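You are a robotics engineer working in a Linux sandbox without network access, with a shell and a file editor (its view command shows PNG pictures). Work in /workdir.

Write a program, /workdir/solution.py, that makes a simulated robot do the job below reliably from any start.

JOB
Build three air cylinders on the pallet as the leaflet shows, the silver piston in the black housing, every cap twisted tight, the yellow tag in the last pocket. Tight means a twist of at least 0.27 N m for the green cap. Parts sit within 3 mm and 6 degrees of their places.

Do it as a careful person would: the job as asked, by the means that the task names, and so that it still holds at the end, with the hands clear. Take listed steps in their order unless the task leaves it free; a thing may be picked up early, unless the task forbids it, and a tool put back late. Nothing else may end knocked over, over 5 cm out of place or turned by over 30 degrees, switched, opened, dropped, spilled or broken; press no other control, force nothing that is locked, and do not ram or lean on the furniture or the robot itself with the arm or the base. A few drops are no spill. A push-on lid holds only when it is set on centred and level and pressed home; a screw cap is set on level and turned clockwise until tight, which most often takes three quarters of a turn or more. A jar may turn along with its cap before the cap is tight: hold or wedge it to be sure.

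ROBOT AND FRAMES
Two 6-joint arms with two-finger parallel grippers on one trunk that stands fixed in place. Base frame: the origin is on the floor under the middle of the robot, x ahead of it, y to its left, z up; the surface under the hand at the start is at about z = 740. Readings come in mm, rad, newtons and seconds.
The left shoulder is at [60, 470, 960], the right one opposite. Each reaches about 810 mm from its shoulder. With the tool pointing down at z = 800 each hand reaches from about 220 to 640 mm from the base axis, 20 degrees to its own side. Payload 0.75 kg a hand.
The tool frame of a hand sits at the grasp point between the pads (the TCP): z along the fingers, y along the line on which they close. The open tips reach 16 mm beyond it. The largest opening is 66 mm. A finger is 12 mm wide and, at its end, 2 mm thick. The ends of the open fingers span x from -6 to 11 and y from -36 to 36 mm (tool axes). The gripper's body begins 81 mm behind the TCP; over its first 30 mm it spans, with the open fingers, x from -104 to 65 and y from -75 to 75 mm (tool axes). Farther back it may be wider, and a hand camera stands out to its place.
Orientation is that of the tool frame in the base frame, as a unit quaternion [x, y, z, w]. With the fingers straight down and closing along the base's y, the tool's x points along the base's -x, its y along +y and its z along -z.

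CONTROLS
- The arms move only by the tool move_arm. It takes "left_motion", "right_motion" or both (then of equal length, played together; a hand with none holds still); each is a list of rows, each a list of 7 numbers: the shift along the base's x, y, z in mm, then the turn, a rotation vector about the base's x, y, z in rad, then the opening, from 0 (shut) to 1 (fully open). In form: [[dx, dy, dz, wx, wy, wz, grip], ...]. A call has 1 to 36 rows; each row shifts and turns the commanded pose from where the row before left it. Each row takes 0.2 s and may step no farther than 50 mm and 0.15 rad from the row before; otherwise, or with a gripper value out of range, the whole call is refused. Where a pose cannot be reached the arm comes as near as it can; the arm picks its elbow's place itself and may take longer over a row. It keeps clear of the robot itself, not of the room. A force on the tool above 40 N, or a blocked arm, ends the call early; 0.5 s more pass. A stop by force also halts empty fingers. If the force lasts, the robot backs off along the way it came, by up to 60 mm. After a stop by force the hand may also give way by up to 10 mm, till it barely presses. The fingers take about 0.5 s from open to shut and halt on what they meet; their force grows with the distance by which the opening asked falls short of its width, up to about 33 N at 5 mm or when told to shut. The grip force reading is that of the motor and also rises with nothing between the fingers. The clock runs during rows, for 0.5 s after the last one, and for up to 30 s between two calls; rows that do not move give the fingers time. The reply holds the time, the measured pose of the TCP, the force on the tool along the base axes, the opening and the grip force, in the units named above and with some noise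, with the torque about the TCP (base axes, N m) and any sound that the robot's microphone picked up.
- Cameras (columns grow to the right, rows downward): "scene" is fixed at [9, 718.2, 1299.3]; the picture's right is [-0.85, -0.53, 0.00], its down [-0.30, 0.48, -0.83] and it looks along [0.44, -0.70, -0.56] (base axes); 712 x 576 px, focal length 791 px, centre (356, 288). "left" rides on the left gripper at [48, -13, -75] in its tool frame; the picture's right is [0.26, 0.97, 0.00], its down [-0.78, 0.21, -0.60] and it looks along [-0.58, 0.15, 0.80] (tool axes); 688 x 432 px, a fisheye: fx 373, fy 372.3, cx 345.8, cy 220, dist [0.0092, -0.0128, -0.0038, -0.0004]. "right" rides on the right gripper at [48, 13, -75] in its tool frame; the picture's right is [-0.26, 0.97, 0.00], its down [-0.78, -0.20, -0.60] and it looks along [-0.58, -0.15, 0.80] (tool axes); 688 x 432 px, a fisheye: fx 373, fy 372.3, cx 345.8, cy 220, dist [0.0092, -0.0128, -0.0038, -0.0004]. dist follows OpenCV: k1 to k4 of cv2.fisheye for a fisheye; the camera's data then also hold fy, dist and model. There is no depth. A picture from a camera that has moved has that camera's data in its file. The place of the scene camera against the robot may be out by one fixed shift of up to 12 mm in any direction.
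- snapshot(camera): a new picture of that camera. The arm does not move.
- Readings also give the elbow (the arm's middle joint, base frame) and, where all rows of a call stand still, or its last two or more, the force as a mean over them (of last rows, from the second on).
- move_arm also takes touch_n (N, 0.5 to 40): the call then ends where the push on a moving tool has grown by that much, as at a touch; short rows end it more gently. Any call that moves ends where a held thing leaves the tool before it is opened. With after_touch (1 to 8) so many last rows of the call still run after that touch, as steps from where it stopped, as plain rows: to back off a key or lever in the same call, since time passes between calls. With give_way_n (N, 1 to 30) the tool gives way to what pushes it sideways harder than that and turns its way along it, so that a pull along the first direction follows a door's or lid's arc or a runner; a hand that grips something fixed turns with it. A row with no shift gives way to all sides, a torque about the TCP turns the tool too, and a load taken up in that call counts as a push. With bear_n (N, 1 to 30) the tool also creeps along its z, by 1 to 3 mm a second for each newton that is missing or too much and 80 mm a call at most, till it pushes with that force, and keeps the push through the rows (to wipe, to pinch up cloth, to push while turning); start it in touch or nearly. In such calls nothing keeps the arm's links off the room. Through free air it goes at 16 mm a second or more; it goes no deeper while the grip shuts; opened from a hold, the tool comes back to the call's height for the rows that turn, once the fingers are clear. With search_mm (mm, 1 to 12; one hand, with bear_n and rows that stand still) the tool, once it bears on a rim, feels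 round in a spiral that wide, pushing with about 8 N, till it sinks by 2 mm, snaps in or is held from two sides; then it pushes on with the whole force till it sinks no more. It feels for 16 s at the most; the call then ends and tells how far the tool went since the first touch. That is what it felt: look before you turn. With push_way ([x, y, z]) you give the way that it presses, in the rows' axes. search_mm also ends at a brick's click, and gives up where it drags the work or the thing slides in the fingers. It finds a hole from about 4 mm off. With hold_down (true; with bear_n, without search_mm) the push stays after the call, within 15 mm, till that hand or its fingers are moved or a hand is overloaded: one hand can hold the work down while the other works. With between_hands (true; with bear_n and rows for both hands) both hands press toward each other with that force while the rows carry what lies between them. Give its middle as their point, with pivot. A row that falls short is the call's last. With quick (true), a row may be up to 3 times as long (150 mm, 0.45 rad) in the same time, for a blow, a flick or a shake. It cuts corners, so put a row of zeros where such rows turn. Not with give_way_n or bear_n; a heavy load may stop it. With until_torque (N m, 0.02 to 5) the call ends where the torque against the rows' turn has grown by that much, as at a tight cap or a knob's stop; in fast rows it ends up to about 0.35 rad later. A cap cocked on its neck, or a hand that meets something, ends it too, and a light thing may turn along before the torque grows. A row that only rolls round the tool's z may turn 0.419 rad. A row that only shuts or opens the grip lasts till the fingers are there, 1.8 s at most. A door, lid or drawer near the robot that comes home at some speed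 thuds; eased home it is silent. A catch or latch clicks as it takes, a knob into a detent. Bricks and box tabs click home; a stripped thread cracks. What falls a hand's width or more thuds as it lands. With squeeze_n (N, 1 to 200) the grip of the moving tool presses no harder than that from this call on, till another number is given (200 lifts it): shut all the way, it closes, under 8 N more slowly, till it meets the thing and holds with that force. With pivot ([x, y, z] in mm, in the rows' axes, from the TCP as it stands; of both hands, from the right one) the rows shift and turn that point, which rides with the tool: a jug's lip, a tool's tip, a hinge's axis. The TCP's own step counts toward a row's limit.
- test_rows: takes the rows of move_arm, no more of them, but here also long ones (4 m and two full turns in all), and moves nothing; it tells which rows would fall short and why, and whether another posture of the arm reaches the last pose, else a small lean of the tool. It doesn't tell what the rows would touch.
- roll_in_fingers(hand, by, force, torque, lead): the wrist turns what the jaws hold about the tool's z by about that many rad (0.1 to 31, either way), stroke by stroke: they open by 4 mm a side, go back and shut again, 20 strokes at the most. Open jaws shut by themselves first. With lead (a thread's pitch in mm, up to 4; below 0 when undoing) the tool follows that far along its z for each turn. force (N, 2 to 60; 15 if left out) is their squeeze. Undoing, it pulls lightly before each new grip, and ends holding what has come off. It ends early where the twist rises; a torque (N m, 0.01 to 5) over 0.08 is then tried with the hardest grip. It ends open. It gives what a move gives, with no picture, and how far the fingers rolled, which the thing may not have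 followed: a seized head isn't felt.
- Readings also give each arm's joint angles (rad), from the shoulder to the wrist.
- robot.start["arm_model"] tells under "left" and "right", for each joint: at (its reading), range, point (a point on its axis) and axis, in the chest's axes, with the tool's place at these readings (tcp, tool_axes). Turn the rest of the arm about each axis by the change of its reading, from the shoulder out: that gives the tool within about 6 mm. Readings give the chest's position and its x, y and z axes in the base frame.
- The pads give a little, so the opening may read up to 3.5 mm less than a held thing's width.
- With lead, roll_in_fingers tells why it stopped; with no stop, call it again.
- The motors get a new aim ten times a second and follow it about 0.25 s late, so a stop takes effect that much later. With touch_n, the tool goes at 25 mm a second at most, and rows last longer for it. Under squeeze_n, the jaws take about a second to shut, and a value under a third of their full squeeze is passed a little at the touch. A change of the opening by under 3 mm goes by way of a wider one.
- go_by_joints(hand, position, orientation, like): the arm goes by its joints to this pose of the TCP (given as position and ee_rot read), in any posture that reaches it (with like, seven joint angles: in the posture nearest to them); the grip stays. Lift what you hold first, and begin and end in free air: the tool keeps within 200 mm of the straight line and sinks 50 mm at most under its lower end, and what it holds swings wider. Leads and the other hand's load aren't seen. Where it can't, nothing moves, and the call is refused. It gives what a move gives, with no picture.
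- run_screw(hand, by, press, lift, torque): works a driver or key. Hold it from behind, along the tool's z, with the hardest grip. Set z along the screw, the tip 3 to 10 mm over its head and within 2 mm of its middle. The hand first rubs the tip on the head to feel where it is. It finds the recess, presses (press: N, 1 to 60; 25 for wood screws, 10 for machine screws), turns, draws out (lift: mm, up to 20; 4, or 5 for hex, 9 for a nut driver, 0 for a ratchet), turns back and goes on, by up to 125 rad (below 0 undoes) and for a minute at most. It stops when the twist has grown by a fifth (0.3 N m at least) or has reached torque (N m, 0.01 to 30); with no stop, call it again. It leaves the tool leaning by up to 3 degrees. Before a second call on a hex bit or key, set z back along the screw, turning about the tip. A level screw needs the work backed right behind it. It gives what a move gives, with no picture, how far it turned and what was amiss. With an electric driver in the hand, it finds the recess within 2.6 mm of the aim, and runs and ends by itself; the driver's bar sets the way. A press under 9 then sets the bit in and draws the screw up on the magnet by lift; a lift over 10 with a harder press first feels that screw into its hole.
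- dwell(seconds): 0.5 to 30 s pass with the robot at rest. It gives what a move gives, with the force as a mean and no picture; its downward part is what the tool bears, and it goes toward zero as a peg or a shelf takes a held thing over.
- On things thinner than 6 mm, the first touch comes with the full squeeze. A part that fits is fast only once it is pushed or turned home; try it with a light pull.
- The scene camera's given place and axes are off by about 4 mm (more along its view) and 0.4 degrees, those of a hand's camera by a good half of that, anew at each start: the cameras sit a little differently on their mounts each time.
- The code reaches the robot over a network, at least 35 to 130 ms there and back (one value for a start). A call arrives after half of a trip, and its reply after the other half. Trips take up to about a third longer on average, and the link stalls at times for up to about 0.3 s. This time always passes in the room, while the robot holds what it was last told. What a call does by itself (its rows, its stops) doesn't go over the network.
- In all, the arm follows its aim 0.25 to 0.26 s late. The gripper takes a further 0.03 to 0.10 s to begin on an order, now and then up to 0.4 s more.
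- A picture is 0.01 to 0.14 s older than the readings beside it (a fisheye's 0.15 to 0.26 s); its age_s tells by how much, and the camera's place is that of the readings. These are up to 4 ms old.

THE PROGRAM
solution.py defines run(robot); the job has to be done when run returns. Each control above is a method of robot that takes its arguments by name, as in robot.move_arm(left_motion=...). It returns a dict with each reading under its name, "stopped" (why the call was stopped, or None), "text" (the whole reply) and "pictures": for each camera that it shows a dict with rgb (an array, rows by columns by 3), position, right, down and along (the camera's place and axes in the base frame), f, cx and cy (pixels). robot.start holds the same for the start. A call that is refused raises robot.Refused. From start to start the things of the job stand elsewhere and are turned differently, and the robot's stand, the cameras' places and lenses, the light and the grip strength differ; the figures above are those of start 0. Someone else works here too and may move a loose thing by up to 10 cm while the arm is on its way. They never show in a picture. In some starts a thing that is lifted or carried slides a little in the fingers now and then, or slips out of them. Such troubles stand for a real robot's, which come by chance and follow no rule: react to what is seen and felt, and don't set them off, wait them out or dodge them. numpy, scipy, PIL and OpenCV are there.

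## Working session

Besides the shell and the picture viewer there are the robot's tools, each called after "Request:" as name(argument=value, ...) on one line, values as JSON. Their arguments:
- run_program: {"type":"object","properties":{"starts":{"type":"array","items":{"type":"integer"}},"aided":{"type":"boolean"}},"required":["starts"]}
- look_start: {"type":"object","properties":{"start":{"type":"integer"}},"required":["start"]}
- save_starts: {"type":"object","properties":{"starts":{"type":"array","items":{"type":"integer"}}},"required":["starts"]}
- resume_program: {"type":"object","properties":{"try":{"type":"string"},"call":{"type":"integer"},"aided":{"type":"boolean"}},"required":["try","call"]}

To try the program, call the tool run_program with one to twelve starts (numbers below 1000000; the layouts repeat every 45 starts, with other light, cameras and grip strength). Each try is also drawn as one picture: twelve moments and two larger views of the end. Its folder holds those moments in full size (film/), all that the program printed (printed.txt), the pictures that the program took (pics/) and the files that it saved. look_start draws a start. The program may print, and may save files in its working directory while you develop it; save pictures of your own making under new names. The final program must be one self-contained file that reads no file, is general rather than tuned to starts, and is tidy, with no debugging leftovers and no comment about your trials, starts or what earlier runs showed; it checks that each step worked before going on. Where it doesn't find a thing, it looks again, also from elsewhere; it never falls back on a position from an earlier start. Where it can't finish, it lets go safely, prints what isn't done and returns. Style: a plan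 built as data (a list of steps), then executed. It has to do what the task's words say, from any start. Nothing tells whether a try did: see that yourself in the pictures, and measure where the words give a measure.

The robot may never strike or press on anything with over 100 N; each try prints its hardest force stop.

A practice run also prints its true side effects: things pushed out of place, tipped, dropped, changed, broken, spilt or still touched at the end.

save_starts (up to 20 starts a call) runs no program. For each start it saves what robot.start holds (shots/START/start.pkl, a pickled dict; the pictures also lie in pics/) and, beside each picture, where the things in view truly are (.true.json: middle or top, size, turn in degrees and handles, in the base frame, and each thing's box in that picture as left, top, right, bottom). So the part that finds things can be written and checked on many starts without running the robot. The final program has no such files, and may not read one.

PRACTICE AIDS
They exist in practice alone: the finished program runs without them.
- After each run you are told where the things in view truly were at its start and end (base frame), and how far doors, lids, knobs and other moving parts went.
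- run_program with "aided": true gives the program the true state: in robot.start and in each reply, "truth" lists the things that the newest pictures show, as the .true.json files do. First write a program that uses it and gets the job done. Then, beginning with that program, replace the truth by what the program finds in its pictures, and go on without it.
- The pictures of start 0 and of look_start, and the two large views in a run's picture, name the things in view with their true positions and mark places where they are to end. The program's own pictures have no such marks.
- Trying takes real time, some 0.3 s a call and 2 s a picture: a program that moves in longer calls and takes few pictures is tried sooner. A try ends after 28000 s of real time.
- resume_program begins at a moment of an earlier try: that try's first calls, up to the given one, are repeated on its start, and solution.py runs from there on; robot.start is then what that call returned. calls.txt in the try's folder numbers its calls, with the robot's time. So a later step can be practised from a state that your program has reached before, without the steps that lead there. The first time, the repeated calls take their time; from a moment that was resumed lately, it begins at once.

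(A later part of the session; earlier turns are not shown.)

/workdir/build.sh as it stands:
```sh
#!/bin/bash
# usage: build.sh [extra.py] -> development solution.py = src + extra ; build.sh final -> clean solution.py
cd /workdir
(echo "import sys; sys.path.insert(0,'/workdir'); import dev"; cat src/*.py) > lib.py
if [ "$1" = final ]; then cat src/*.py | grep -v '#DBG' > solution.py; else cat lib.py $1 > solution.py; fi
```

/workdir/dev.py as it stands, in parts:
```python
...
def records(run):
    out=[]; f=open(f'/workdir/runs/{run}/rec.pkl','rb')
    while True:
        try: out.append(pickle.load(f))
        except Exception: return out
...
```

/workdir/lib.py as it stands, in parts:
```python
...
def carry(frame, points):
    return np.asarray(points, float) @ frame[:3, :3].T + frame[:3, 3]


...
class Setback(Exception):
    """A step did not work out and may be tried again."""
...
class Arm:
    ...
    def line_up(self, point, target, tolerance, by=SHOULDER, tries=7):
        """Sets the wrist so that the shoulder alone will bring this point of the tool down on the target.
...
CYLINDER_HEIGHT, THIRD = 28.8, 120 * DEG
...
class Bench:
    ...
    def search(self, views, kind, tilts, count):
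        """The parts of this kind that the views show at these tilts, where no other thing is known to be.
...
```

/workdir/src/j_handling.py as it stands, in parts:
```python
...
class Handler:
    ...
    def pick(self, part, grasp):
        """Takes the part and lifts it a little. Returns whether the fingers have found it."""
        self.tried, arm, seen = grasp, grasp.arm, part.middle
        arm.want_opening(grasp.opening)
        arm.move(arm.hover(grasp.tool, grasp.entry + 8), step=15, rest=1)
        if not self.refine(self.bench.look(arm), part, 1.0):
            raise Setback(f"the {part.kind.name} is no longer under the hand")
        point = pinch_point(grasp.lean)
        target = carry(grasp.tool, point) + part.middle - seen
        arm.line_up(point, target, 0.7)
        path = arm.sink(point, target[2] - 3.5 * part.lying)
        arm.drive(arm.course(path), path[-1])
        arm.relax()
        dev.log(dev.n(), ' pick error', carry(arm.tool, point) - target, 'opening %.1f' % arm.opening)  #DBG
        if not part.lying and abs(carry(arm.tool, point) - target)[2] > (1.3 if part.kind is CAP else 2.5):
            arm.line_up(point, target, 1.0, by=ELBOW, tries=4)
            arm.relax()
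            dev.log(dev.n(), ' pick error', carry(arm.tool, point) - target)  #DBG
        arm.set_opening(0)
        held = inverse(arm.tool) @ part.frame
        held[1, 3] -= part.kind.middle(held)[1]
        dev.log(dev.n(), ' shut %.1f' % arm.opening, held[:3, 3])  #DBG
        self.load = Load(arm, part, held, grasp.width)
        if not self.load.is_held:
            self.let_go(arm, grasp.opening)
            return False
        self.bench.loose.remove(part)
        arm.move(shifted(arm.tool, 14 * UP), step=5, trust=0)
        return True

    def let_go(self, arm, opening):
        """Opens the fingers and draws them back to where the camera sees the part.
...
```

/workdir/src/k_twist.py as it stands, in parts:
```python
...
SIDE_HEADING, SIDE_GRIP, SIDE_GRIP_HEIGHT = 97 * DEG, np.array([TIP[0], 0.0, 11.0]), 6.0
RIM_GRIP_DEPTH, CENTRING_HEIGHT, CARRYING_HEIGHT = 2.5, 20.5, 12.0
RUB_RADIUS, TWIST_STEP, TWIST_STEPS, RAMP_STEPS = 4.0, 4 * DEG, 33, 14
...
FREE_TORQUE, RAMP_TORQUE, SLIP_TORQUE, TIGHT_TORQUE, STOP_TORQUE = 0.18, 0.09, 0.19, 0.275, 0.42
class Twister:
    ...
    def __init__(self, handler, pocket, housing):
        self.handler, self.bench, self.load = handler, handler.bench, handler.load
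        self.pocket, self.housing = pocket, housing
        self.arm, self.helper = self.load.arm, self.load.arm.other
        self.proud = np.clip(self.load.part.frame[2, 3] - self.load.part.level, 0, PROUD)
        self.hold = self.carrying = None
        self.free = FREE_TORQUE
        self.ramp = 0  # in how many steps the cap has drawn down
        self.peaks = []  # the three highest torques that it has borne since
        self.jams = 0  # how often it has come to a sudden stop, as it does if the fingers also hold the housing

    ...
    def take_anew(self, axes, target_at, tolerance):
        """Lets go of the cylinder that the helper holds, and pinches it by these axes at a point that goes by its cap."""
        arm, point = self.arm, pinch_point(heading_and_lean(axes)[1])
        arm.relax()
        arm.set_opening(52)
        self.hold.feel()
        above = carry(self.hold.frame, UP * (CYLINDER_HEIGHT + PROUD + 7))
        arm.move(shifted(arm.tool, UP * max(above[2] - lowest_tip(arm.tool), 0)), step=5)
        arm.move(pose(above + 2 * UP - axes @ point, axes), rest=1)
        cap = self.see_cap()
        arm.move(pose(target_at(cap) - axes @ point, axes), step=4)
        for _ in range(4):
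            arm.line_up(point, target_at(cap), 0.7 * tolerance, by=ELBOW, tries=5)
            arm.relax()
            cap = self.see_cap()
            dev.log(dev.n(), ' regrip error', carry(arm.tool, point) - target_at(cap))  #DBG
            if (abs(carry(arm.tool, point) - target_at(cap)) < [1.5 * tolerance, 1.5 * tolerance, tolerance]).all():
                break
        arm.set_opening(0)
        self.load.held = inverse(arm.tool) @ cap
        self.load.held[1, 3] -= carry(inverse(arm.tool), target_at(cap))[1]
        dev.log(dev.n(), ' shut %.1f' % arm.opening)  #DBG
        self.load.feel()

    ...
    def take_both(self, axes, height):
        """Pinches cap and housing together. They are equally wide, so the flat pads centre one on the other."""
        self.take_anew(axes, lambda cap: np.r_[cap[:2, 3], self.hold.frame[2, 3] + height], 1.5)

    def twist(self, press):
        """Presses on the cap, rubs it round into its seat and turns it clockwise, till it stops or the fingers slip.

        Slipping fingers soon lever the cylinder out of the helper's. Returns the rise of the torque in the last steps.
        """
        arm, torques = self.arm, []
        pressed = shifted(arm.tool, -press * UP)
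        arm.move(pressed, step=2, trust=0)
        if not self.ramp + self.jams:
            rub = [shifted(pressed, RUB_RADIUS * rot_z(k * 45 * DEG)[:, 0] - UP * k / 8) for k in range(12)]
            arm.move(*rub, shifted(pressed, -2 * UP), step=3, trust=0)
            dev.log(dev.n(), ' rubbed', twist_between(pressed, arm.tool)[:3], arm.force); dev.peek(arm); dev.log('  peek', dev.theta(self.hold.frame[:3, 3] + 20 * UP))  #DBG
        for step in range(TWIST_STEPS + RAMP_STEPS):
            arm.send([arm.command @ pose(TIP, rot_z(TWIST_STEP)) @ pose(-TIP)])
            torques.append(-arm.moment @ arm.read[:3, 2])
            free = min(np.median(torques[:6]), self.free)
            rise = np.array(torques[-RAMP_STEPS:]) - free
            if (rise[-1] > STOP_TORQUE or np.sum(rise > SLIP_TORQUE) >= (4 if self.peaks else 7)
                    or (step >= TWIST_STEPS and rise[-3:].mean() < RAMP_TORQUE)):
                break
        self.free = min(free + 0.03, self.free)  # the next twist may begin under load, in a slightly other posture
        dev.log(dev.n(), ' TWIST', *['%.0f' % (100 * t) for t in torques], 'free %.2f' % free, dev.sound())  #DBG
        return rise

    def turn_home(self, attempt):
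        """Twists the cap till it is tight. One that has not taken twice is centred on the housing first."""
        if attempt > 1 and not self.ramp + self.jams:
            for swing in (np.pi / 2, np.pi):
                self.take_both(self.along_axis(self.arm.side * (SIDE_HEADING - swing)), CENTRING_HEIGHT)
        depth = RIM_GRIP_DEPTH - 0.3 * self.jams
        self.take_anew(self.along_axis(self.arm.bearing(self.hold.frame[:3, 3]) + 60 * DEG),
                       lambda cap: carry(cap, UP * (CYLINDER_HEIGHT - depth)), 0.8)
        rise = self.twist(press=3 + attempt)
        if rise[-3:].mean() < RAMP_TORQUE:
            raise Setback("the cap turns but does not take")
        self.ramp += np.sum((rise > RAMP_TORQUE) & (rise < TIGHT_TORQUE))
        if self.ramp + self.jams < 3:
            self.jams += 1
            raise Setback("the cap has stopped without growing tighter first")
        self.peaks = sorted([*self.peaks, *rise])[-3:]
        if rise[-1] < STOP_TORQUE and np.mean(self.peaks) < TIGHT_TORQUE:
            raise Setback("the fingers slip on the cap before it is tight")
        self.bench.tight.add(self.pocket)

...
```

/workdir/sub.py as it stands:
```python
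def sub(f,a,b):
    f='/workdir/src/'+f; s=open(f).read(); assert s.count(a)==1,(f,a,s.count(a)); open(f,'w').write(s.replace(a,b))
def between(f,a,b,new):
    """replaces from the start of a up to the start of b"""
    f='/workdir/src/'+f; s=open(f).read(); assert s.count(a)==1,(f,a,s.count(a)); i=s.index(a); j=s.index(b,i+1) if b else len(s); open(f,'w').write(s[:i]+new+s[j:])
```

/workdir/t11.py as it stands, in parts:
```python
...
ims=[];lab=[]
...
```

View /workdir/v/a.png

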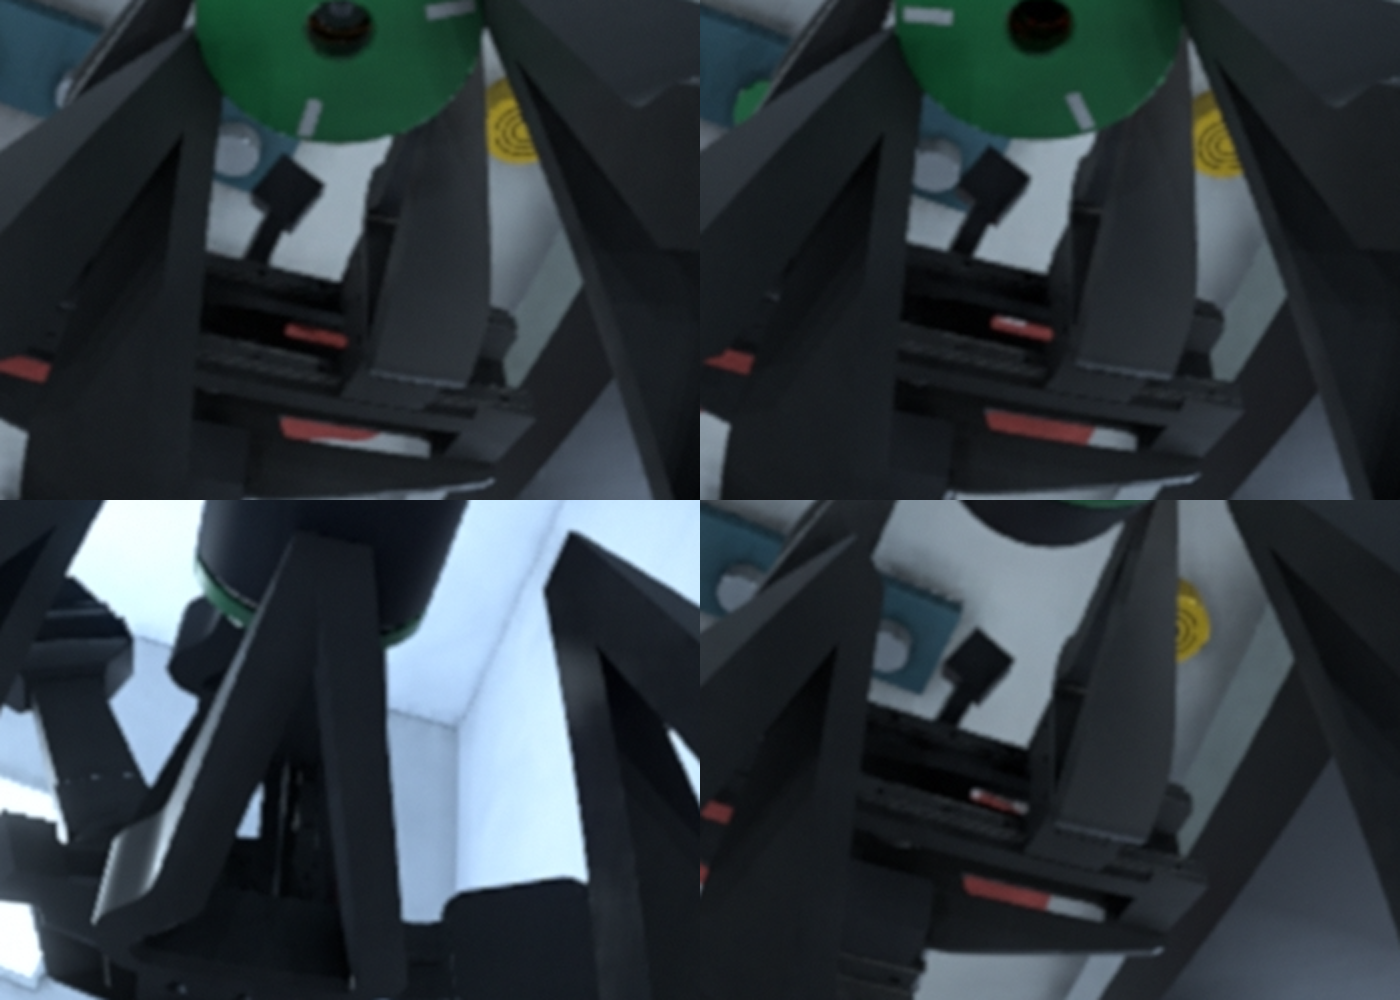

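```bash
cd /workdir; cat > t23.py <<'EOF'
import glob,re,numpy as np
rows=[]
for f in sorted(glob.glob('runs/04[0-4]_*/log.txt'))+sorted(glob.glob('runs/03[6-9]_*/log.txt')):
    err=None; first=True; cap=None; rub=None
    for l in open(f):
        if 'tighten the' in l and '=====' in l: first=True
        if 'capped' in l and 'THETA' in l: cap=l
        if 'regrip error' in l: err=[float(x) for x in re.search(r'\[(.*)\]',l).group(1).split()]; c0=cap
        if 'rubbed' in l: rub=[float(x) for x in re.search(r'\[(.*?)\]',l).group(1).split()]
        if 'TWIST' in l:
            t=[int(x) for x in re.sub(r'(free|ramp).*','',l.split('TWIST')[1]).replace('no stop','').split()]
            if first:
                dz=int(re.search(r'dz (\d+)',c0).group(1)) if c0 else -1
                rows.append((err[2],np.median(t[:6]),max(t),dz,f.split('/')[1],len(t)))
            if max(t)>17: first=False
for lo,hi in((-3,-0.6),(-0.6,-0.4),(-0.4,-0.2),(-0.2,0),(0,0.2),(0.2,0.5),(0.5,3)):
    for name,sel in(('seated',lambda r:r[3]<=13),('proud',lambda r:r[3]>13)):
        R=[r for r in rows if lo<r[0]<=hi and sel(r)]
        print(lo,hi,name,len(R),'took %.2f'%np.mean([r[2]>20 for r in R] or [0]),sorted(int(r[1]) for r in R)[-6:])
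print([r for r in rows if r[1]>10])
EOF
python t23.py
```

```text
-3 -0.6 seated 17 took 0.82 [6, 6, 6, 7, 15, 27]
-3 -0.6 proud 8 took 0.50 [1, 2, 2, 3, 3, 5]
-0.6 -0.4 seated 30 took 0.93 [14, 17, 24, 29, 29, 29]
-0.6 -0.4 proud 12 took 0.25 [3, 3, 3, 4, 4, 8]
-0.4 -0.2 seated 31 took 0.97 [7, 7, 8, 11, 15, 25]
-0.4 -0.2 proud 14 took 0.36 [2, 3, 3, 3, 3, 3]
-0.2 0 seated 33 took 0.94 [5, 5, 5, 7, 7, 14]
-0.2 0 proud 12 took 0.25 [3, 3, 4, 4, 4, 5]
0 0.2 seated 24 took 0.92 [5, 6, 6, 6, 6, 17]
0 0.2 proud 13 took 0.23 [3, 3, 3, 3, 3, 4]
0.2 0.5 seated 26 took 0.92 [5, 5, 6, 6, 8, 8]
0.2 0.5 proud 8 took 0.62 [3, 4, 4, 5, 6, 7]
0.5 3 seated 10 took 1.00 [4, 5, 6, 6, 8, 9]
0.5 3 proud 7 took 0.29 [1, 1, 2, 3, 3, 4]
[(-0.27, np.float64(15.0), 61, 13, '040_start32', 12), (-0.54, np.float64(29.5), 55, 12, '040_start34', 12), (-0.56, np.float64(24.5), 65, 13, '040_start41', 7), (-0.5, np.float64(29.0), 47, 13, '044_start18', 34), (-0.07, np.float64(14.0), 41, 13, '044_start21', 17), (-0.59, np.float64(14.5), 54, 13, '044_start28', 9), (-0.33, np.float64(11.0), 54, 13, '044_start30', 18), (0.03, np.float64(17.0), 60, -1, '036_start1', 14), (-0.65, np.float64(27.5), 72, 12, '037_start9', 16), (-0.69, np.float64(15.5), 56, 13, '038_start22', 18), (-0.53, np.float64(29.5), 60, 13, '038_start28', 8), (-0.28, np.float64(25.5), 56, 13, '038_start44', 9), (-0.49, np.float64(17.0), 59, 13, '039_start11', 20)]
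```

```bash
cd /workdir; cat > t24.py <<'EOF'
import glob,re,numpy as np
for f in sorted(glob.glob('runs/04[0-4]_*/log.txt'))+sorted(glob.glob('runs/03[7-9]_*/log.txt')):
    seq=[]; th=None; pend=None; allseq=[]
    for l in open(f):
        if 'tighten the' in l and '=====' in l: seq=[]; allseq.append(seq)
        m=re.search(r'THETA (-?\d+) dz (\d+)',l)
        if m and ('capped' in l or 'peek' in l):
            th=(int(m.group(1)),int(m.group(2)))
            if pend: pend.append(th); pend=None
        if 'TWIST' in l:
            t=[int(x) for x in re.sub(r'(free|ramp).*','',l.split('TWIST')[1]).replace('no stop','').split()]
            pend=[t,th]; seq.append(pend)
    for seq in allseq:
        if any(np.median(s[0][:6])>10 for s in seq):
            print(f.split('/')[1])
            for s in seq: print('   ',s[1:],len(s[0]),*(s[0] if len(s[0])<21 else s[0][:4]+['...']+s[0][-12:]))
EOF
python t24.py
```

```text
040_start31
    [(-3, 14), (11, 13)] 34 5 -3 5 0 ... -3 4 6 4 9 8 6 8 5 8 11 18
    [(11, 12), (30, 13)] 7 19 24 24 23 35 43 63
    [(30, 13), (30, 13)] 2 51 70
040_start32
    [(-1, 13), (15, 13)] 34 1 3 0 1 ... 1 -1 1 1 0 6 7 6 4 7 3 8
    [(15, 13), (47, 12)] 12 9 7 14 16 22 25 28 30 34 47 53 61
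040_start34
    [(-1, 14), (14, 13)] 34 5 6 0 2 ... 5 2 8 8 7 7 9 8 9 9 11 14
    [(14, 13), (35, 13)] 12 21 20 30 29 35 30 55 51 55 45 35 25
040_start34
    [(2, 16), (17, 13)] 34 8 5 5 1 ... 6 9 7 4 7 5 2 9 0 1 -1 2
    [(17, 13), (76, 12)] 34 6 5 7 6 ... 33 31 12 18 -1 -3 14 -3 3 3 -1 2
    [(75, 13), (77, 13)] 34 34 45 46 46 ... -11 -6 14 -4 -4 4 7 -3 3 0 0 4
    [(77, 12), (87, 8)] 34 0 25 30 41 ... -3 1 2 1 0 1 -1 6 2 0 0 4
040_start41
    [(0, 14), (16, 13)] 34 6 1 4 1 ... 4 9 3 7 4 5 4 7 10 6 4 9
    [(16, 12), (39, 13)] 7 12 15 22 27 32 29 65
043_start34
    [(0, 13), (-3, 13)] 31 2 1 -2 3 ... 13 13 12 10 19 24 26 27 29 30 30 30
    [(-3, 12), (-3, 13)] 6 44 35 27 29 40 50
043_start34
    [(1, 13), (59, 13)] 20 6 8 8 10 7 9 9 9 10 16 24 32 30 31 36 38 35 32 23 33
    [(59, 12), (60, 11)] 34 27 22 40 49 ... 0 1 2 4 3 -4 -1 2 6 2 1 0
044_start18
    [(-1, 13), (46, 9)] 34 28 30 21 24 ... 3 4 4 3 7 0 0 3 3 3 2 3
044_start21
    [(-10, 14), (6, 13)] 34 2 1 4 3 ... -2 1 2 1 2 2 0 2 2 3 4 1
    [(6, 13), (67, 12)] 17 14 13 14 17 18 12 15 18 19 17 29 33 40 30 36 41 38
044_start28
    [(2, 15), (18, 12)] 34 2 4 -1 4 ... -2 12 6 3 4 8 10 8 8 8 3 3
    [(18, 13), (51, 13)] 9 7 9 13 16 25 30 33 31 54
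044_start30
    [(1, 13), (60, 12)] 18 9 11 8 11 12 12 10 10 19 20 22 27 31 35 38 35 33 54
037_start0
    [(1, 14), (14, 13)] 34 -4 1 4 3 ... 9 6 11 5 7 12 13 15 22 26 25 35
    [(14, 12), (20, 13)] 3 26 29 61
    [(20, 13), (20, 12)] 2 45 70
    [(20, 13), (20, 12)] 2 51 63
037_start9
    [(12, 12), (72, 12)] 16 28 32 26 24 27 33 23 34 26 40 35 39 39 42 53 72
038_start22
    [(1, 12), (59, 13)] 18 13 22 17 14 12 18 12 10 18 24 26 23 31 32 31 51 56 54
038_start28
    [(0, 16), (15, 13)] 34 0 1 4 8 ... 0 3 5 6 6 5 2 3 -1 2 6 9
    [(15, 13), (41, 13)] 8 19 22 27 32 36 38 41 60
038_start44
    [(-1, 16), (13, 13)] 34 3 4 3 -1 ... 1 5 0 4 7 2 5 3 7 5 15 15
    [(12, 13), (32, 13)] 9 19 20 26 29 25 41 54 56 49
    [(32, 13), (32, 13)] 9 30 44 59 45 35 24 40 51 59
039_start11
    [(0, 13), (60, 13)] 20 14 20 26 16 13 18 11 13 12 18 21 32 29 27 34 47 51 41 57 59
```

```bash
cd /workdir; cat > t25.py <<'EOF'
import dev,cv2,numpy as np,sys
R=dev.records(sys.argv[1]); a,b=int(sys.argv[2]),int(sys.argv[3]); h=sys.argv[4]; ims=[]
for i in range(a,b):
    n,k,r=R[i]
    if n=='snapshot': ims.append(cv2.imdecode(list(r['pictures'].values())[0]['rgb'],1)[...,::-1]); print(i,n); continue
    print(i,len(k.get(h+'_motion',[])),np.array(r[h+'_position']),np.array(r[h+'_force']),np.round(r[h+'_joint angles'],3).tolist(),r[h+'_grip_width'],dev.np.array([t['centre'] for t in r.get('truth',[]) if 'pallet' in t['name']]).ravel())
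cv2.imwrite('v/a.png',np.hstack(ims[:2]))
EOF
python t25.py 044_start13 235 251 right; grep -h "pick error" runs/04[0-4]*/log.txt | awk '{print}' | python -c "
import sys,re
prev=None
for l in sys.stdin:
    e=[float(x) for x in re.search(r'\[(.*)\]',l).group(1).split()]
    if 'opening' not in l: print(prev,'->',e)
    prev=e
"
```

```text
235 snapshot
236 10 [542.3 -49.5 831.6] [0.5 0.3 4.3] [0.689, 0.956, 0.0, 0.833, 0.105, 1.011, -0.471] 65.3 [458. -65. 757.]
237 snapshot
238 7 [554.4 -26.8 780.4] [-9.4 -8.2  1.5] [0.703, 1.178, 0.0, 0.569, 0.105, 1.047, -0.45] 25.4 [458. -65. 757.]
239 snapshot
240 6 [555.2 -26.  778.6] [11.1  8.5 -2.7] [0.703, 1.178, 0.0, 0.576, 0.105, 1.031, -0.45] 25.4 [458. -65. 757.]
241 4 [552.1 -28.2 767.9] [-13.8 -11.7   3.3] [0.703, 1.189, 0.0, 0.588, 0.106, 1.025, -0.452] 25.4 [458. -65. 757.]
242 1 [552.6 -27.9 770.2] [-9.6 -8.2 -0.3] [0.703, 1.19, 0.0, 0.576, 0.105, 1.037, -0.452] 25.4 [458. -65. 757.]
243 6 [552.5 -28.1 768.9] [-9.1 -8.7 -0.5] [0.703, 1.19, 0.0, 0.581, 0.105, 1.031, -0.452] 25.4 [458. -65. 757.]
244 6 [551.6 -28.8 766.3] [ 4.4  3.6 -1.8] [0.703, 1.19, 0.0, 0.588, 0.105, 1.025, -0.452] 25.4 [458. -65. 757.]
245 6 [551.2 -28.9 765.9] [ 4.5  3.6 -1.6] [0.705, 1.19, 0.0, 0.592, 0.106, 1.025, -0.457] 25.4 [458. -65. 757.]
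246 6 [553.9 -26.6 770.9] [ 2.   1.2 -1.5] [0.705, 1.19, 0.0, 0.578, 0.106, 1.025, -0.459] 25.4 [458. -65. 757.]
247 1 [554.2 -26.1 773.1] [ 0.4 -0.4 -0.2] [0.705, 1.19, 0.0, 0.571, 0.106, 1.031, -0.459] 25.4 [458. -65. 757.]
248 1 [555.6 -25.  773.7] [17.1 14.1  0.2] [0.705, 1.189, 0.0, 0.574, 0.106, 1.018, -0.459] 12.6 [458. -65. 757.]
249 4 [555.  -24.8 786.7] [ 0.6  0.7 -6.4] [0.705, 1.18, 0.0, 0.546, 0.106, 1.065, -0.456] 12.6 [458. -65. 757.]
250 11 [531.1 -41.1 869.8] [-13.1 -10.8   0. ] [0.696, 0.911, 0.0, 0.794, 0.148, 1.101, -0.59] 0.2 [458. -65. 757.]
[-1.91, 1.5, 3.66] -> [-0.06, 0.55, 0.29]
[0.38, 0.46, 3.16] -> [0.07, -0.4, 1.01]
[0.68, -0.08, -2.91] -> [-0.57, 0.39, 0.36]
[1.18, -0.44, 1.43] -> [-0.39, -0.23, 0.45]
[1.72, 1.13, 2.74] -> [0.3, 0.79, 0.62]
[-1.49, 1.02, -2.51] -> [0.95, 0.17, 1.32]
[0.18, -0.43, -1.37] -> [0.38, 0.09, -0.04]
[1.01, -0.51, 3.36] -> [-0.23, 0.45, -0.82]
[-0.25, -0.43, -1.52] -> [0.91, -0.92, 0.59]
[0.68, -0.81, 1.57] -> [-0.15, -0.59, -0.12]
[0.09, 0.67, 2.25] -> [-0.28, -0.25, 0.21]
[0.44, 0.77, 1.69] -> [-0.01, -0.1, 0.33]
[-0.64, 0.25, -3.12] -> [-0.28, -1.0, -0.03]
[0.48, 0.42, 1.72] -> [0.08, 0.11, 0.19]
[-0.1, -1.06, 1.64] -> [0.57, -0.35, 0.36]
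[0.46, -0.79, 3.33] -> [-0.39, -0.2, 0.34]
[0.49, 0.82, 3.65] -> [-0.07, 0.28, -0.55]
[0.68, -0.03, 2.26] -> [-0.22, 0.43, -0.35]
[-1.11, 1.08, -2.61] -> [1.29, -1.19, 0.5]
[0.44, 0.06, 2.61] -> [0.99, 0.39, 1.75]
[0.2, -0.48, 2.66] -> [-0.6, 0.28, -0.35]
[1.72, -1.13, 1.85] -> [-0.55, 0.15, -0.1]
[0.08, 0.31, -1.39] -> [-0.27, -0.02, 0.18]
[-0.45, 0.55, -1.67] -> [0.11, 0.35, 0.39]
[0.3, 0.2, 1.34] -> [0.68, 0.46, 1.2]
[-0.01, 1.19, 2.82] -> [0.21, -1.04, -1.18]
[0.69, -0.47, 2.6] -> [0.51, -0.12, -0.5]
[0.92, -0.93, 1.65] -> [0.03, -0.32, 0.37]
[0.97, 1.43, 1.41] -> [0.18, -0.33, -0.54]
[-0.36, 0.08, -3.02] -> [0.79, 0.38, 1.36]
[-0.77, 0.69, -2.71] -> [0.43, -1.36, 2.03]
[0.11, -1.42, 3.22] -> [-0.77, -0.33, 0.22]
[-0.04, 1.11, -1.57] -> [0.13, -0.52, 0.83]
[1.03, 0.71, 4.31] -> [0.8, 0.01, 0.71]
[1.14, -0.14, 2.8] -> [0.14, 0.86, -0.42]
[-1.78, 0.7, -3.36] -> [0.76, 0.13, 1.06]
[-0.4, 0.29, 3.58] -> [-0.24, 0.03, 0.68]
[-0.58, 0.02, 1.37] -> [0.35, -0.88, -0.01]
[-0.11, 1.02, 2.71] -> [-0.16, 0.46, -0.46]
[-0.26, 1.85, -2.66] -> [-0.48, 0.1, 0.5]
[-0.4, -1.07, -1.97] -> [0.67, 1.02, 0.84]
[-0.1, -0.65, -1.48] -> [-0.07, 0.06, 0.13]
[-1.12, 0.2, -2.77] -> [0.88, -0.29, 1.42]
[0.14, 0.4, 2.54] -> [1.95, 2.24, 5.36]
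[1.99, -0.48, 1.43] -> [0.14, 0.12, 0.5]
[0.88, -0.3, 3.1] -> [-0.53, 1.27, -1.71]
[-1.0, -0.01, 2.85] -> [-1.44, -2.19, -1.11]
[-0.48, 1.95, -1.34] -> [-0.56, -0.3, -0.35]
[0.07, 0.27, 2.51] -> [0.15, -0.38, -0.09]
[0.34, -0.83, 1.79] -> [-0.07, -0.74, 0.6]
[0.34, -1.56, 3.02] -> [-0.56, 0.21, 0.45]
[-0.25, 0.66, -3.31] -> [0.23, -0.52, 1.98]
[0.53, 1.76, 1.35] -> [-0.56, 0.9, 0.33]
[0.79, -0.47, 2.67] -> [0.11, 0.3, -0.11]
```

```bash
cd /workdir; cat src/f_room.py src/g_survey.py; grep -n "MAP" src/*.py | grep -v "g_survey\|f_room" | cut -c1-150; grep -l "left the tool" runs/0[34]*/log.txt | wc -l; ls -d runs/0[34]* | wc -l
```

```text
# ---------------------------------------------------------------------------- room to move

def box_corners(x, y, z):
    return np.array(list(itertools.product(x, y, z)), float)


def along_edges(corners, step):
    """Points along the edges of the convex body with these corners."""
    edges = {tuple(sorted(pair)) for face in ConvexHull(corners).simplices for pair in itertools.combinations(face, 2)}
    return np.concatenate([np.linspace(corners[a], corners[b], int(2 + norm(corners[a] - corners[b]) / step))
                           for a, b in edges])


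@functools.lru_cache(None)
def hand_points(side, opening):
    """Points on the fingers, their seats, the rail, the motor, both cameras and the wrist, in the tool's frame."""
    seat = box_corners((-20, 20), (0, 28), (-78, -58))
    fingers = [along_edges(body, step) for part, step in ((FINGER_BODY, 4), (FINGER_ROOT, 10), (seat, 16))
               for body in on_both_fingers(part, opening)]
    rail = np.r_[box_corners((-18, 18), (-75, 75), (-101, -78)), box_corners((-33, 33), (-30, 30), (-101, -78))]
    bodies = [rail, box_corners((-60, 15), (-16, 16), (-137, -100)), box_corners((-110, -58), (-25, 25), (-142, -100)),
              box_corners((30, 65), (-24 * side, -2 * side), (-96, -73)), box_corners((-35, 35), (-35, 35), (-230, -140))]
    return np.unique(np.concatenate(fingers + [along_edges(body, 16) for body in bodies]).round(1), axis=0)


@dataclass
class Block:
    """Something that stands in the way: an upright box with rounded corners, or a cylinder."""
    centre: np.ndarray
    top: float
    radius: float = 0.0
    half: tuple = (0.0, 0.0)
    yaw: float = 0.0

    @property
    def row(self):
        return [*self.centre[:2], *self.half, self.yaw, self.radius, self.top]

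    def aside(self, points):
        """How far each point lies beside it."""
        return beside(points, *self.row[:-1])


def beside(points, x, y, half_x, half_y, yaw, radius):
    local = (points[..., 0] - x + 1j * (points[..., 1] - y)) * np.exp(-1j * yaw)
    along, across = abs(local.real) - half_x, abs(local.imag) - half_y
    return np.hypot(np.maximum(along, 0), np.maximum(across, 0)) + np.minimum(np.maximum(along, across), 0) - radius


def distances(points, blocks):
    """The distance of each point from each of the blocks, which are given as rows."""
    aside, above = beside(points[:, None], *blocks.T[:-1]), points[:, 2:] - blocks[:, -1]
    return np.hypot(np.maximum(aside, 0), np.maximum(above, 0)) + np.minimum(np.maximum(aside, above), 0)

# ---------------------------------------------------------------------------- making out the bench

LEAFLET_LEAN, LEAFLET_LENGTH, LEAFLET_TOP = 26.8 * DEG, 297.0, 1010.0
PALLET_HALF, PALLET_CORNER = (79.0, 51.5), 7.0
RUNNERS_HALF, RUNNERS_TOP = (67.0, 64.0), 759.0  # the black strips along the pallet's long sides
HOLDER_TOP, PEG_TOP = 754.0, 761.0
TRUNK = Block(np.zeros(2), 836.0, half=(181.0, 400.0))


def find_leaflet(views, pallet):
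    """The frame of the leaflet's board, x across it and y up it: the plane on which its print looks alike in all views."""
    prints = []
    for view in views:
        grey = np.log(view.colour.mean(2) + 0.05)
        detail = cv2.GaussianBlur(grey, (0, 0), 3) - cv2.GaussianBlur(grey, (0, 0), 9)
        prints.append(np.tanh(detail / 0.1) * cv2.erode(np.uint8(view.free), np.ones((21, 21))))
    board = np.mgrid[-240:241:8, 20:170:8, 0:1].reshape(3, -1).T

    def frame(distance, yaw):
        return pose([pallet[0, 3] + distance, pallet[1, 3], TABLE],
                    rot_z(yaw) @ rot_y(LEAFLET_LEAN - np.pi / 2) @ rot_z(-np.pi / 2))

    def likeness(guess):
        pixels = [view.project(carry(frame(*guess), board)) for view in views]
        seen = np.array([sample(image, at) * view.shows(at) for view, image, at in zip(views, prints, pixels)])
        return np.sum(seen.sum(0) ** 2 - (seen ** 2).sum(0))

    distance, yaw = max(itertools.product(np.arange(60, 300, 8), np.arange(-20, 21, 4) * DEG), key=likeness)
    return frame(*max(itertools.product(distance + np.arange(-6, 7, 2), yaw + np.arange(-3, 4) * DEG), key=likeness))


def colour_map(views, colours, height):
    """For each cell, the share of the views in which it has one of these colours."""
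    votes, count = 0, 0
    for view in views:
        covered, shown = mapped(view, np.float32(sum(colour.covers(view.colour) for colour in colours) > 0), height)
        votes, count = votes + covered * shown, count + shown
    return votes / np.maximum(count, 1)


def disc(radius):
    return cv2.getStructuringElement(cv2.MORPH_ELLIPSE, (int(2 * radius / CELL) | 1,) * 2)


def find_holders(views):
    """The teal holders."""
    teal = cv2.morphologyEx(np.uint8(colour_map(views, [TEAL, GREENISH], HOLDER_TOP) > 0.45), cv2.MORPH_CLOSE, disc(18))
    teal = cv2.morphologyEx(teal, cv2.MORPH_OPEN, disc(12))
    holders = []
    for contour in cv2.findContours(teal, cv2.RETR_EXTERNAL, cv2.CHAIN_APPROX_NONE)[0]:
        centre, size, angle = cv2.minAreaRect(np.float32(MAP[contour[:, 0, 1], contour[:, 0, 0]]))
        if 35 < min(size) < 80 and max(size) > 90:
            holders.append(Block(np.array(centre), HOLDER_TOP, half=np.array(size) / 2, yaw=angle * DEG))
    return holders


def find_cloth(views):
    """Blocks that cover any red thing that is larger than a housing."""
    red = cv2.morphologyEx(np.uint8(colour_map(views, [REDDISH], 770) > 0.4), cv2.MORPH_CLOSE, disc(8))
    red = cv2.morphologyEx(red, cv2.MORPH_OPEN, disc(32))
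    inward = CELL * cv2.distanceTransform(red, cv2.DIST_L2, 5)[::20, ::20]
    return [Block(place, TABLE + min(80, 40 + depth), 22) for place, depth in zip(MAP[::20, ::20][inward > 0], inward[inward > 0])]


def likely_places(views, kind, heights, allowed, count):
    """Places on the map where edges of all directions meet the kind's colour, the likeliest first."""
    blur = (0, 0), (0.5 * kind.radius + 2) / CELL
    total, weight = 0, 0.5
    for view in views:
        colours, shown = mapped(view, view.colour, heights + kind.height / 2)
        slope = np.dstack(np.gradient(np.log(colours[..., 2 if kind is SPRING else 1] + 0.05)))
        slope = slope / (norm(slope) + 0.04)[..., None] * cv2.erode(np.uint8(shown), np.ones((3, 3)))[..., None]
        slope = slope[..., 0] + 1j * slope[..., 1]
        edges, straight = cv2.GaussianBlur(abs(slope) ** 2, *blur), slope ** 2
        knots = edges - np.hypot(cv2.GaussianBlur(straight.real, *blur), cv2.GaussianBlur(straight.imag, *blur))
        total = total + knots * cv2.GaussianBlur(np.float32(kind.colour.covers(colours) & shown), *blur)
        weight = weight + cv2.GaussianBlur(np.float32(shown), *blur) ** 2
    cue = allowed * total / weight
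    peaks = (cue == cv2.dilate(cue, disc(kind.radius))) & (cue > max(0.02, 0.12 * cue.max()))
    return MAP[peaks][np.argsort(-cue[peaks])][:count]
src/d_pallet.py:126:CELL, MAP_CORNER = 1.5, np.array([150.0, -420.0])
src/d_pallet.py:127:MAP = MAP_CORNER + CELL * np.stack(np.meshgrid(np.arange(380), np.arange(620), indexing="ij"), -1)
src/d_pallet.py:132:    places = np.dstack([MAP, np.zeros(MAP.shape[:2]) + height])
src/d_pallet.py:159:        near = norm(MAP - expected[:2, 3]) < 50
src/d_pallet.py:165:            seen = np.r_[MAP[score == score.max()][0], PALLET_TOP]
src/h_bench.py:90:        cells = MAP[::6, ::6].reshape(-1, 2)
src/h_bench.py:334:        heights, allowed = np.full(MAP.shape[:2], TABLE), (MAP - self.leaflet[:2, 3]) @ self.leaflet[:2, 1] < 0
src/h_bench.py:336:            heights[block.aside(MAP) < 0] = block.top
src/h_bench.py:340:        allowed &= TRUNK.aside(MAP) > 8
src/h_bench.py:342:            allowed &= block.aside(MAP) > 0
src/j_handling.py:78:            places, reach = likely_places([view], kind, part.level, norm(MAP - part.middle[:2]) < 18, 2), 4
5
100
```

View /workdir/runs/044_start13/film.png

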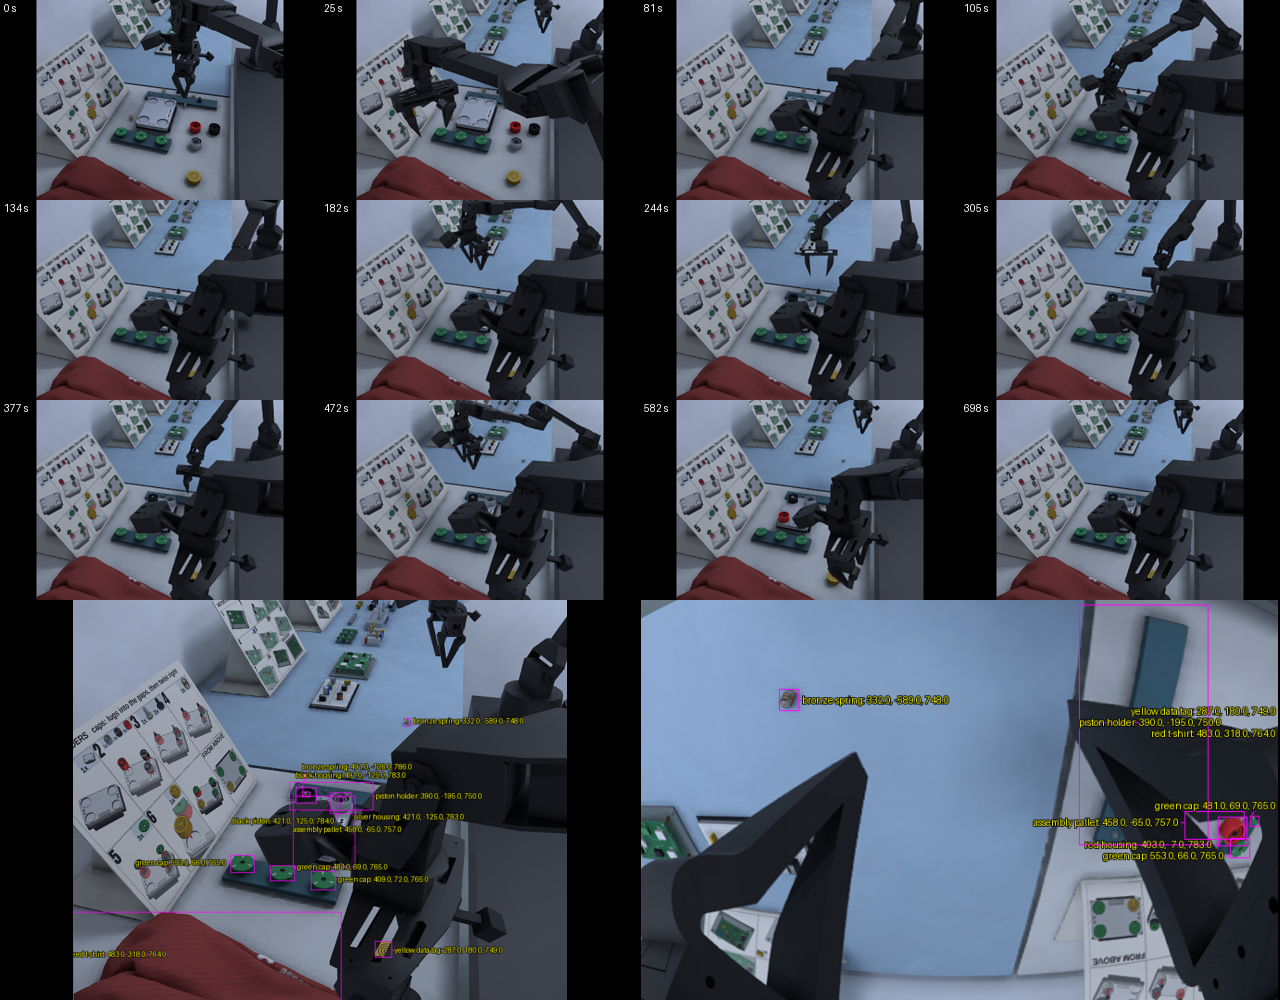

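```bash
cd /workdir; cat > e.py <<'EOF'
from sub import *
f='k_twist.py'
sub(f,"CARRYING_HEIGHT = 2.5, 20.5, 12.0","CARRYING_HEIGHT = 2.15, 20.5, 12.0")
sub(f,"[1.5 * tolerance, 1.5 * tolerance, tolerance]","[2 * tolerance, 2 * tolerance, tolerance]")
sub(f,"+ height], 1.5)","+ height], 1.3)")
sub(f,"(CYLINDER_HEIGHT - depth)), 0.8)","(CYLINDER_HEIGHT - depth)), 0.6)")
sub(f,"arm.line_up(point, target_at(cap), 0.7 * tolerance,","arm.line_up(point, target_at(cap), 0.8 * tolerance,")
sub(f,"""        self.free = FREE_TORQUE
""","""        self.free = FREE_TORQUE
        self.turned = self.caught = False  # whether the cap has ever turned freely, and has resisted in the last twist
""")
sub(f,"""        if not self.ramp + self.jams:
            rub""","""        if not self.caught:
            rub""")
sub(f,"""                    or (step >= TWIST_STEPS and rise[-3:].mean() < RAMP_TORQUE)):
                break
""","""                    or (step >= TWIST_STEPS and rise[-3:].mean() < RAMP_TORQUE)
                    or (step == 3 and not self.turned and rise.min() > 0)):
                break
        self.turned |= free < FREE_TORQUE
        self.caught = rise[-3:].mean() > RAMP_TORQUE or not self.turned
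""")
sub(f,"if attempt > 1 and not self.ramp + self.jams:","if attempt > 1 and not self.caught:")
sub(f,"""        if rise[-3:].mean() < RAMP_TORQUE:
            raise Setback("the cap turns but""","""        if not self.caught:
            raise Setback("the cap turns but""")
sub(f,"self.ramp += np.sum(","self.ramp += self.turned * np.sum(")
sub(f,"depth = RIM_GRIP_DEPTH - 0.3 * self.jams","depth = RIM_GRIP_DEPTH - 0.2 * self.jams")
f='j_handling.py'
sub(f,"""            dev.log(dev.n(), ' pick error', carry(arm.tool, point) - target)  #DBG
""","""            dev.log(dev.n(), ' pick error', carry(arm.tool, point) - target)  #DBG
            if (carry(arm.tool, point) - target)[2] > part.kind.grip_depth / 2:
                self.let_go(arm, grasp.opening)
                raise Setback(f"the fingers do not get far enough down beside the {part.kind.name}")
""")
EOF
python e.py; ./build.sh; awk '/fit the black housing/{p=1} p' runs/044_start30/log.txt | cut -c1-220 | head -60
```

```text
===== fit the black housing (back right pocket) call 58 sim 119 real 515
58 plan black housing 6.5 right [30. 30. 75. 30.] None
 sight black housing 0.69 [592.5  -40.38 752.5 ] [-0.81  1.62  0.  ] 0 black housing [588, -45, 752] y-5.0 t0
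  refine 165 194 [ 2.07  1.04 -1.95  0.    0.   -0.  ] [594.56 -39.34 750.55]
  refine 133 194 [-0.54 -0.39  1.16  0.03 -0.03  0.  ] [594.01 -39.74 751.71]
66  pick error [ 0.29 -0.01  0.37] opening 50.1
67  shut 39.0 [17.77  0.19 30.89]
  pocket (102, 105) 0.46 45 45 [-0.19 -0.03  0.18] [484.82 -37.26 270.18]
  held black housing 60 169 [-3.83 -1.77  1.09  0.65  0.81 -0.4 ] [13.95 -1.58 31.98]
  lined True [-0.18 -0.38  0.  ]
  sunk [-0.27 -0.84 -2.8 ] [-0.6 -1.7  4.8] lean 31
78  pushed black housing [ 2.09  0.09 -2.91] [-8.2 -5.2  7. ]
84  check black housing (60, 62) 0.38 47 194 [-1.24 -2.39  3.34  1.25 -0.43 -0.  ] 1.00 black housing [515, -101, 786] y39.0 t7
86  check black housing (43, 45) 0.46 144 185 [ 0.33 -2.27  0.9  -6.85  2.11 -0.01] 1.00 black housing [515, -101, 786] y39.0 t7
88  check black housing None 0.48 101 187 [-1.01 -2.47  1.93 -3.33  2.51 -0.01] 1.00 black housing [515, -101, 786] y39.0 t7
90  check black housing (52, 52) 0.41 65 168 [-0.74 -1.34  1.52 -2.3   0.93  0.01] 1.00 black housing [515, -101, 786] y39.0 t7
RESULT False black housing [515, -101, 786] y39.0 t7
90 SETBACK the black housing does not sit in its place
===== fit the black housing (back right pocket) call 90 sim 169 real 597
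90 plan black housing 1.3 right [45. 10. 45. 10.] None
 sight black housing 0.44 [517.49 -99.03 787.5 ] [-2.44 -2.44  0.  ] 0 black housing [515, -101, 786] y39.0 t7
  not askew 137 186 8
  refine 71 194 [ 1.48  1.05 -1.91 -0.02  0.    0.  ] [518.97 -97.98 785.59]
  not askew 119 187 8
  refine 59 194 [ 0.24  0.13 -0.   -0.01 -0.    0.  ] [519.21 -97.85 785.59]
94 SETBACK the black housing is no longer under the hand
===== fit the black housing (back right pocket) call 94 sim 175 real 607
94 plan black housing 1.4 right [15. 10. 15. 10.] None
 sight black housing 0.44 [517.59 -97.85 787.5 ] [-1.62  0.    1.91] 0 black housing [515, -101, 786] y39.0 t7
  not askew 132 181 8
  refine 72 194 [ 1.43  0.26 -1.33  0.    0.01 -0.  ] [519.02 -97.58 786.17]
  not askew 122 181 8
  refine 67 194 [ 0.03  0.03 -0.37 -0.02 -0.01  0.  ] [519.05 -97.55 785.8 ]
98 SETBACK the black housing is no longer under the hand
===== fit the black housing (back right pocket) call 98 sim 180 real 620
98 plan black housing 1.7 right [-105.  -10. -105.  -10.] None
 sight black housing 0.61 [519.86 -95.92 787.5 ] [0.81 1.62 1.7 ] 0 black housing [515, -101, 786] y39.0 t7
  not askew 124 194 4
  refine 106 180 [-0.78 -1.   -1.54 -0.    0.01 -0.  ] [519.08 -96.92 785.96]
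  not askew 103 194 3
  refine 101 194 [ 0.18  0.17  0.03 -0.01  0.01 -0.  ] [519.27 -96.74 785.99]
105  pick error [-0.64 -0.12  0.69] opening 53.2
106  shut 38.7 [ 0.07  0.18 31.5 ]
  pocket (93, 98) 0.50 42 49 [-0.26 -0.04  0.16] [484.26 -36.78 270.08]
  held black housing 79 164 [-0.29 -0.87 -0.47  1.8  -1.41  0.34] [-0.22 -0.69 31.03]
  lined True [-0.33 -0.09  0.  ]
  sunk [-0.16  0.11 -1.36] [-2.9 -1.2  5.4] lean -12
115  pushed black housing [ 1.47  2.   -1.52] [-1.1 -1.3  8.3]
  pocket (92, 99) 0.52 38 51 [-0.17 -0.05  0.18] [484.52 -36.33 270.38]
  held black housing 82 165 [-0.14 -0.13 -0.01  0.43 -0.38  0.08] [-0.36 -0.82 31.02]
  lined True [-0.   -0.38  0.  ]
  sunk [-0.08 -0.28 -1.55] [0.6 1.  4.9] lean -12
123  pushed black housing [ 1.37  1.54 -1.72] [-5.5 -5.1  7.3]
  pocket (94, 99) 0.52 48 50 [-0.12 -0.02  0.24] [485.   -36.15 270.59]
  held black housing 70 156 [-0.44 -0.37  0.13  0.88 -0.88  0.16] [-0.8  -1.2  31.15]
  lined True [-0.23 -0.24  0.  ]
  sunk [-1.34  0.51 -1.94] [1.7 1.1 3.7] lean -13
131  pushed black housing [ 0.01  1.68 -1.99] [-10.9  -9.8   5.9]
  pocket (93, 99) 0.52 41 50 [ 0.15 -0.15  0.19] [485.44 -35.6  271.01]
  held black housing 75 155 [-0.5  -0.16  0.06  0.38 -1.06  0.04] [-1.3  -1.36 31.21]
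```

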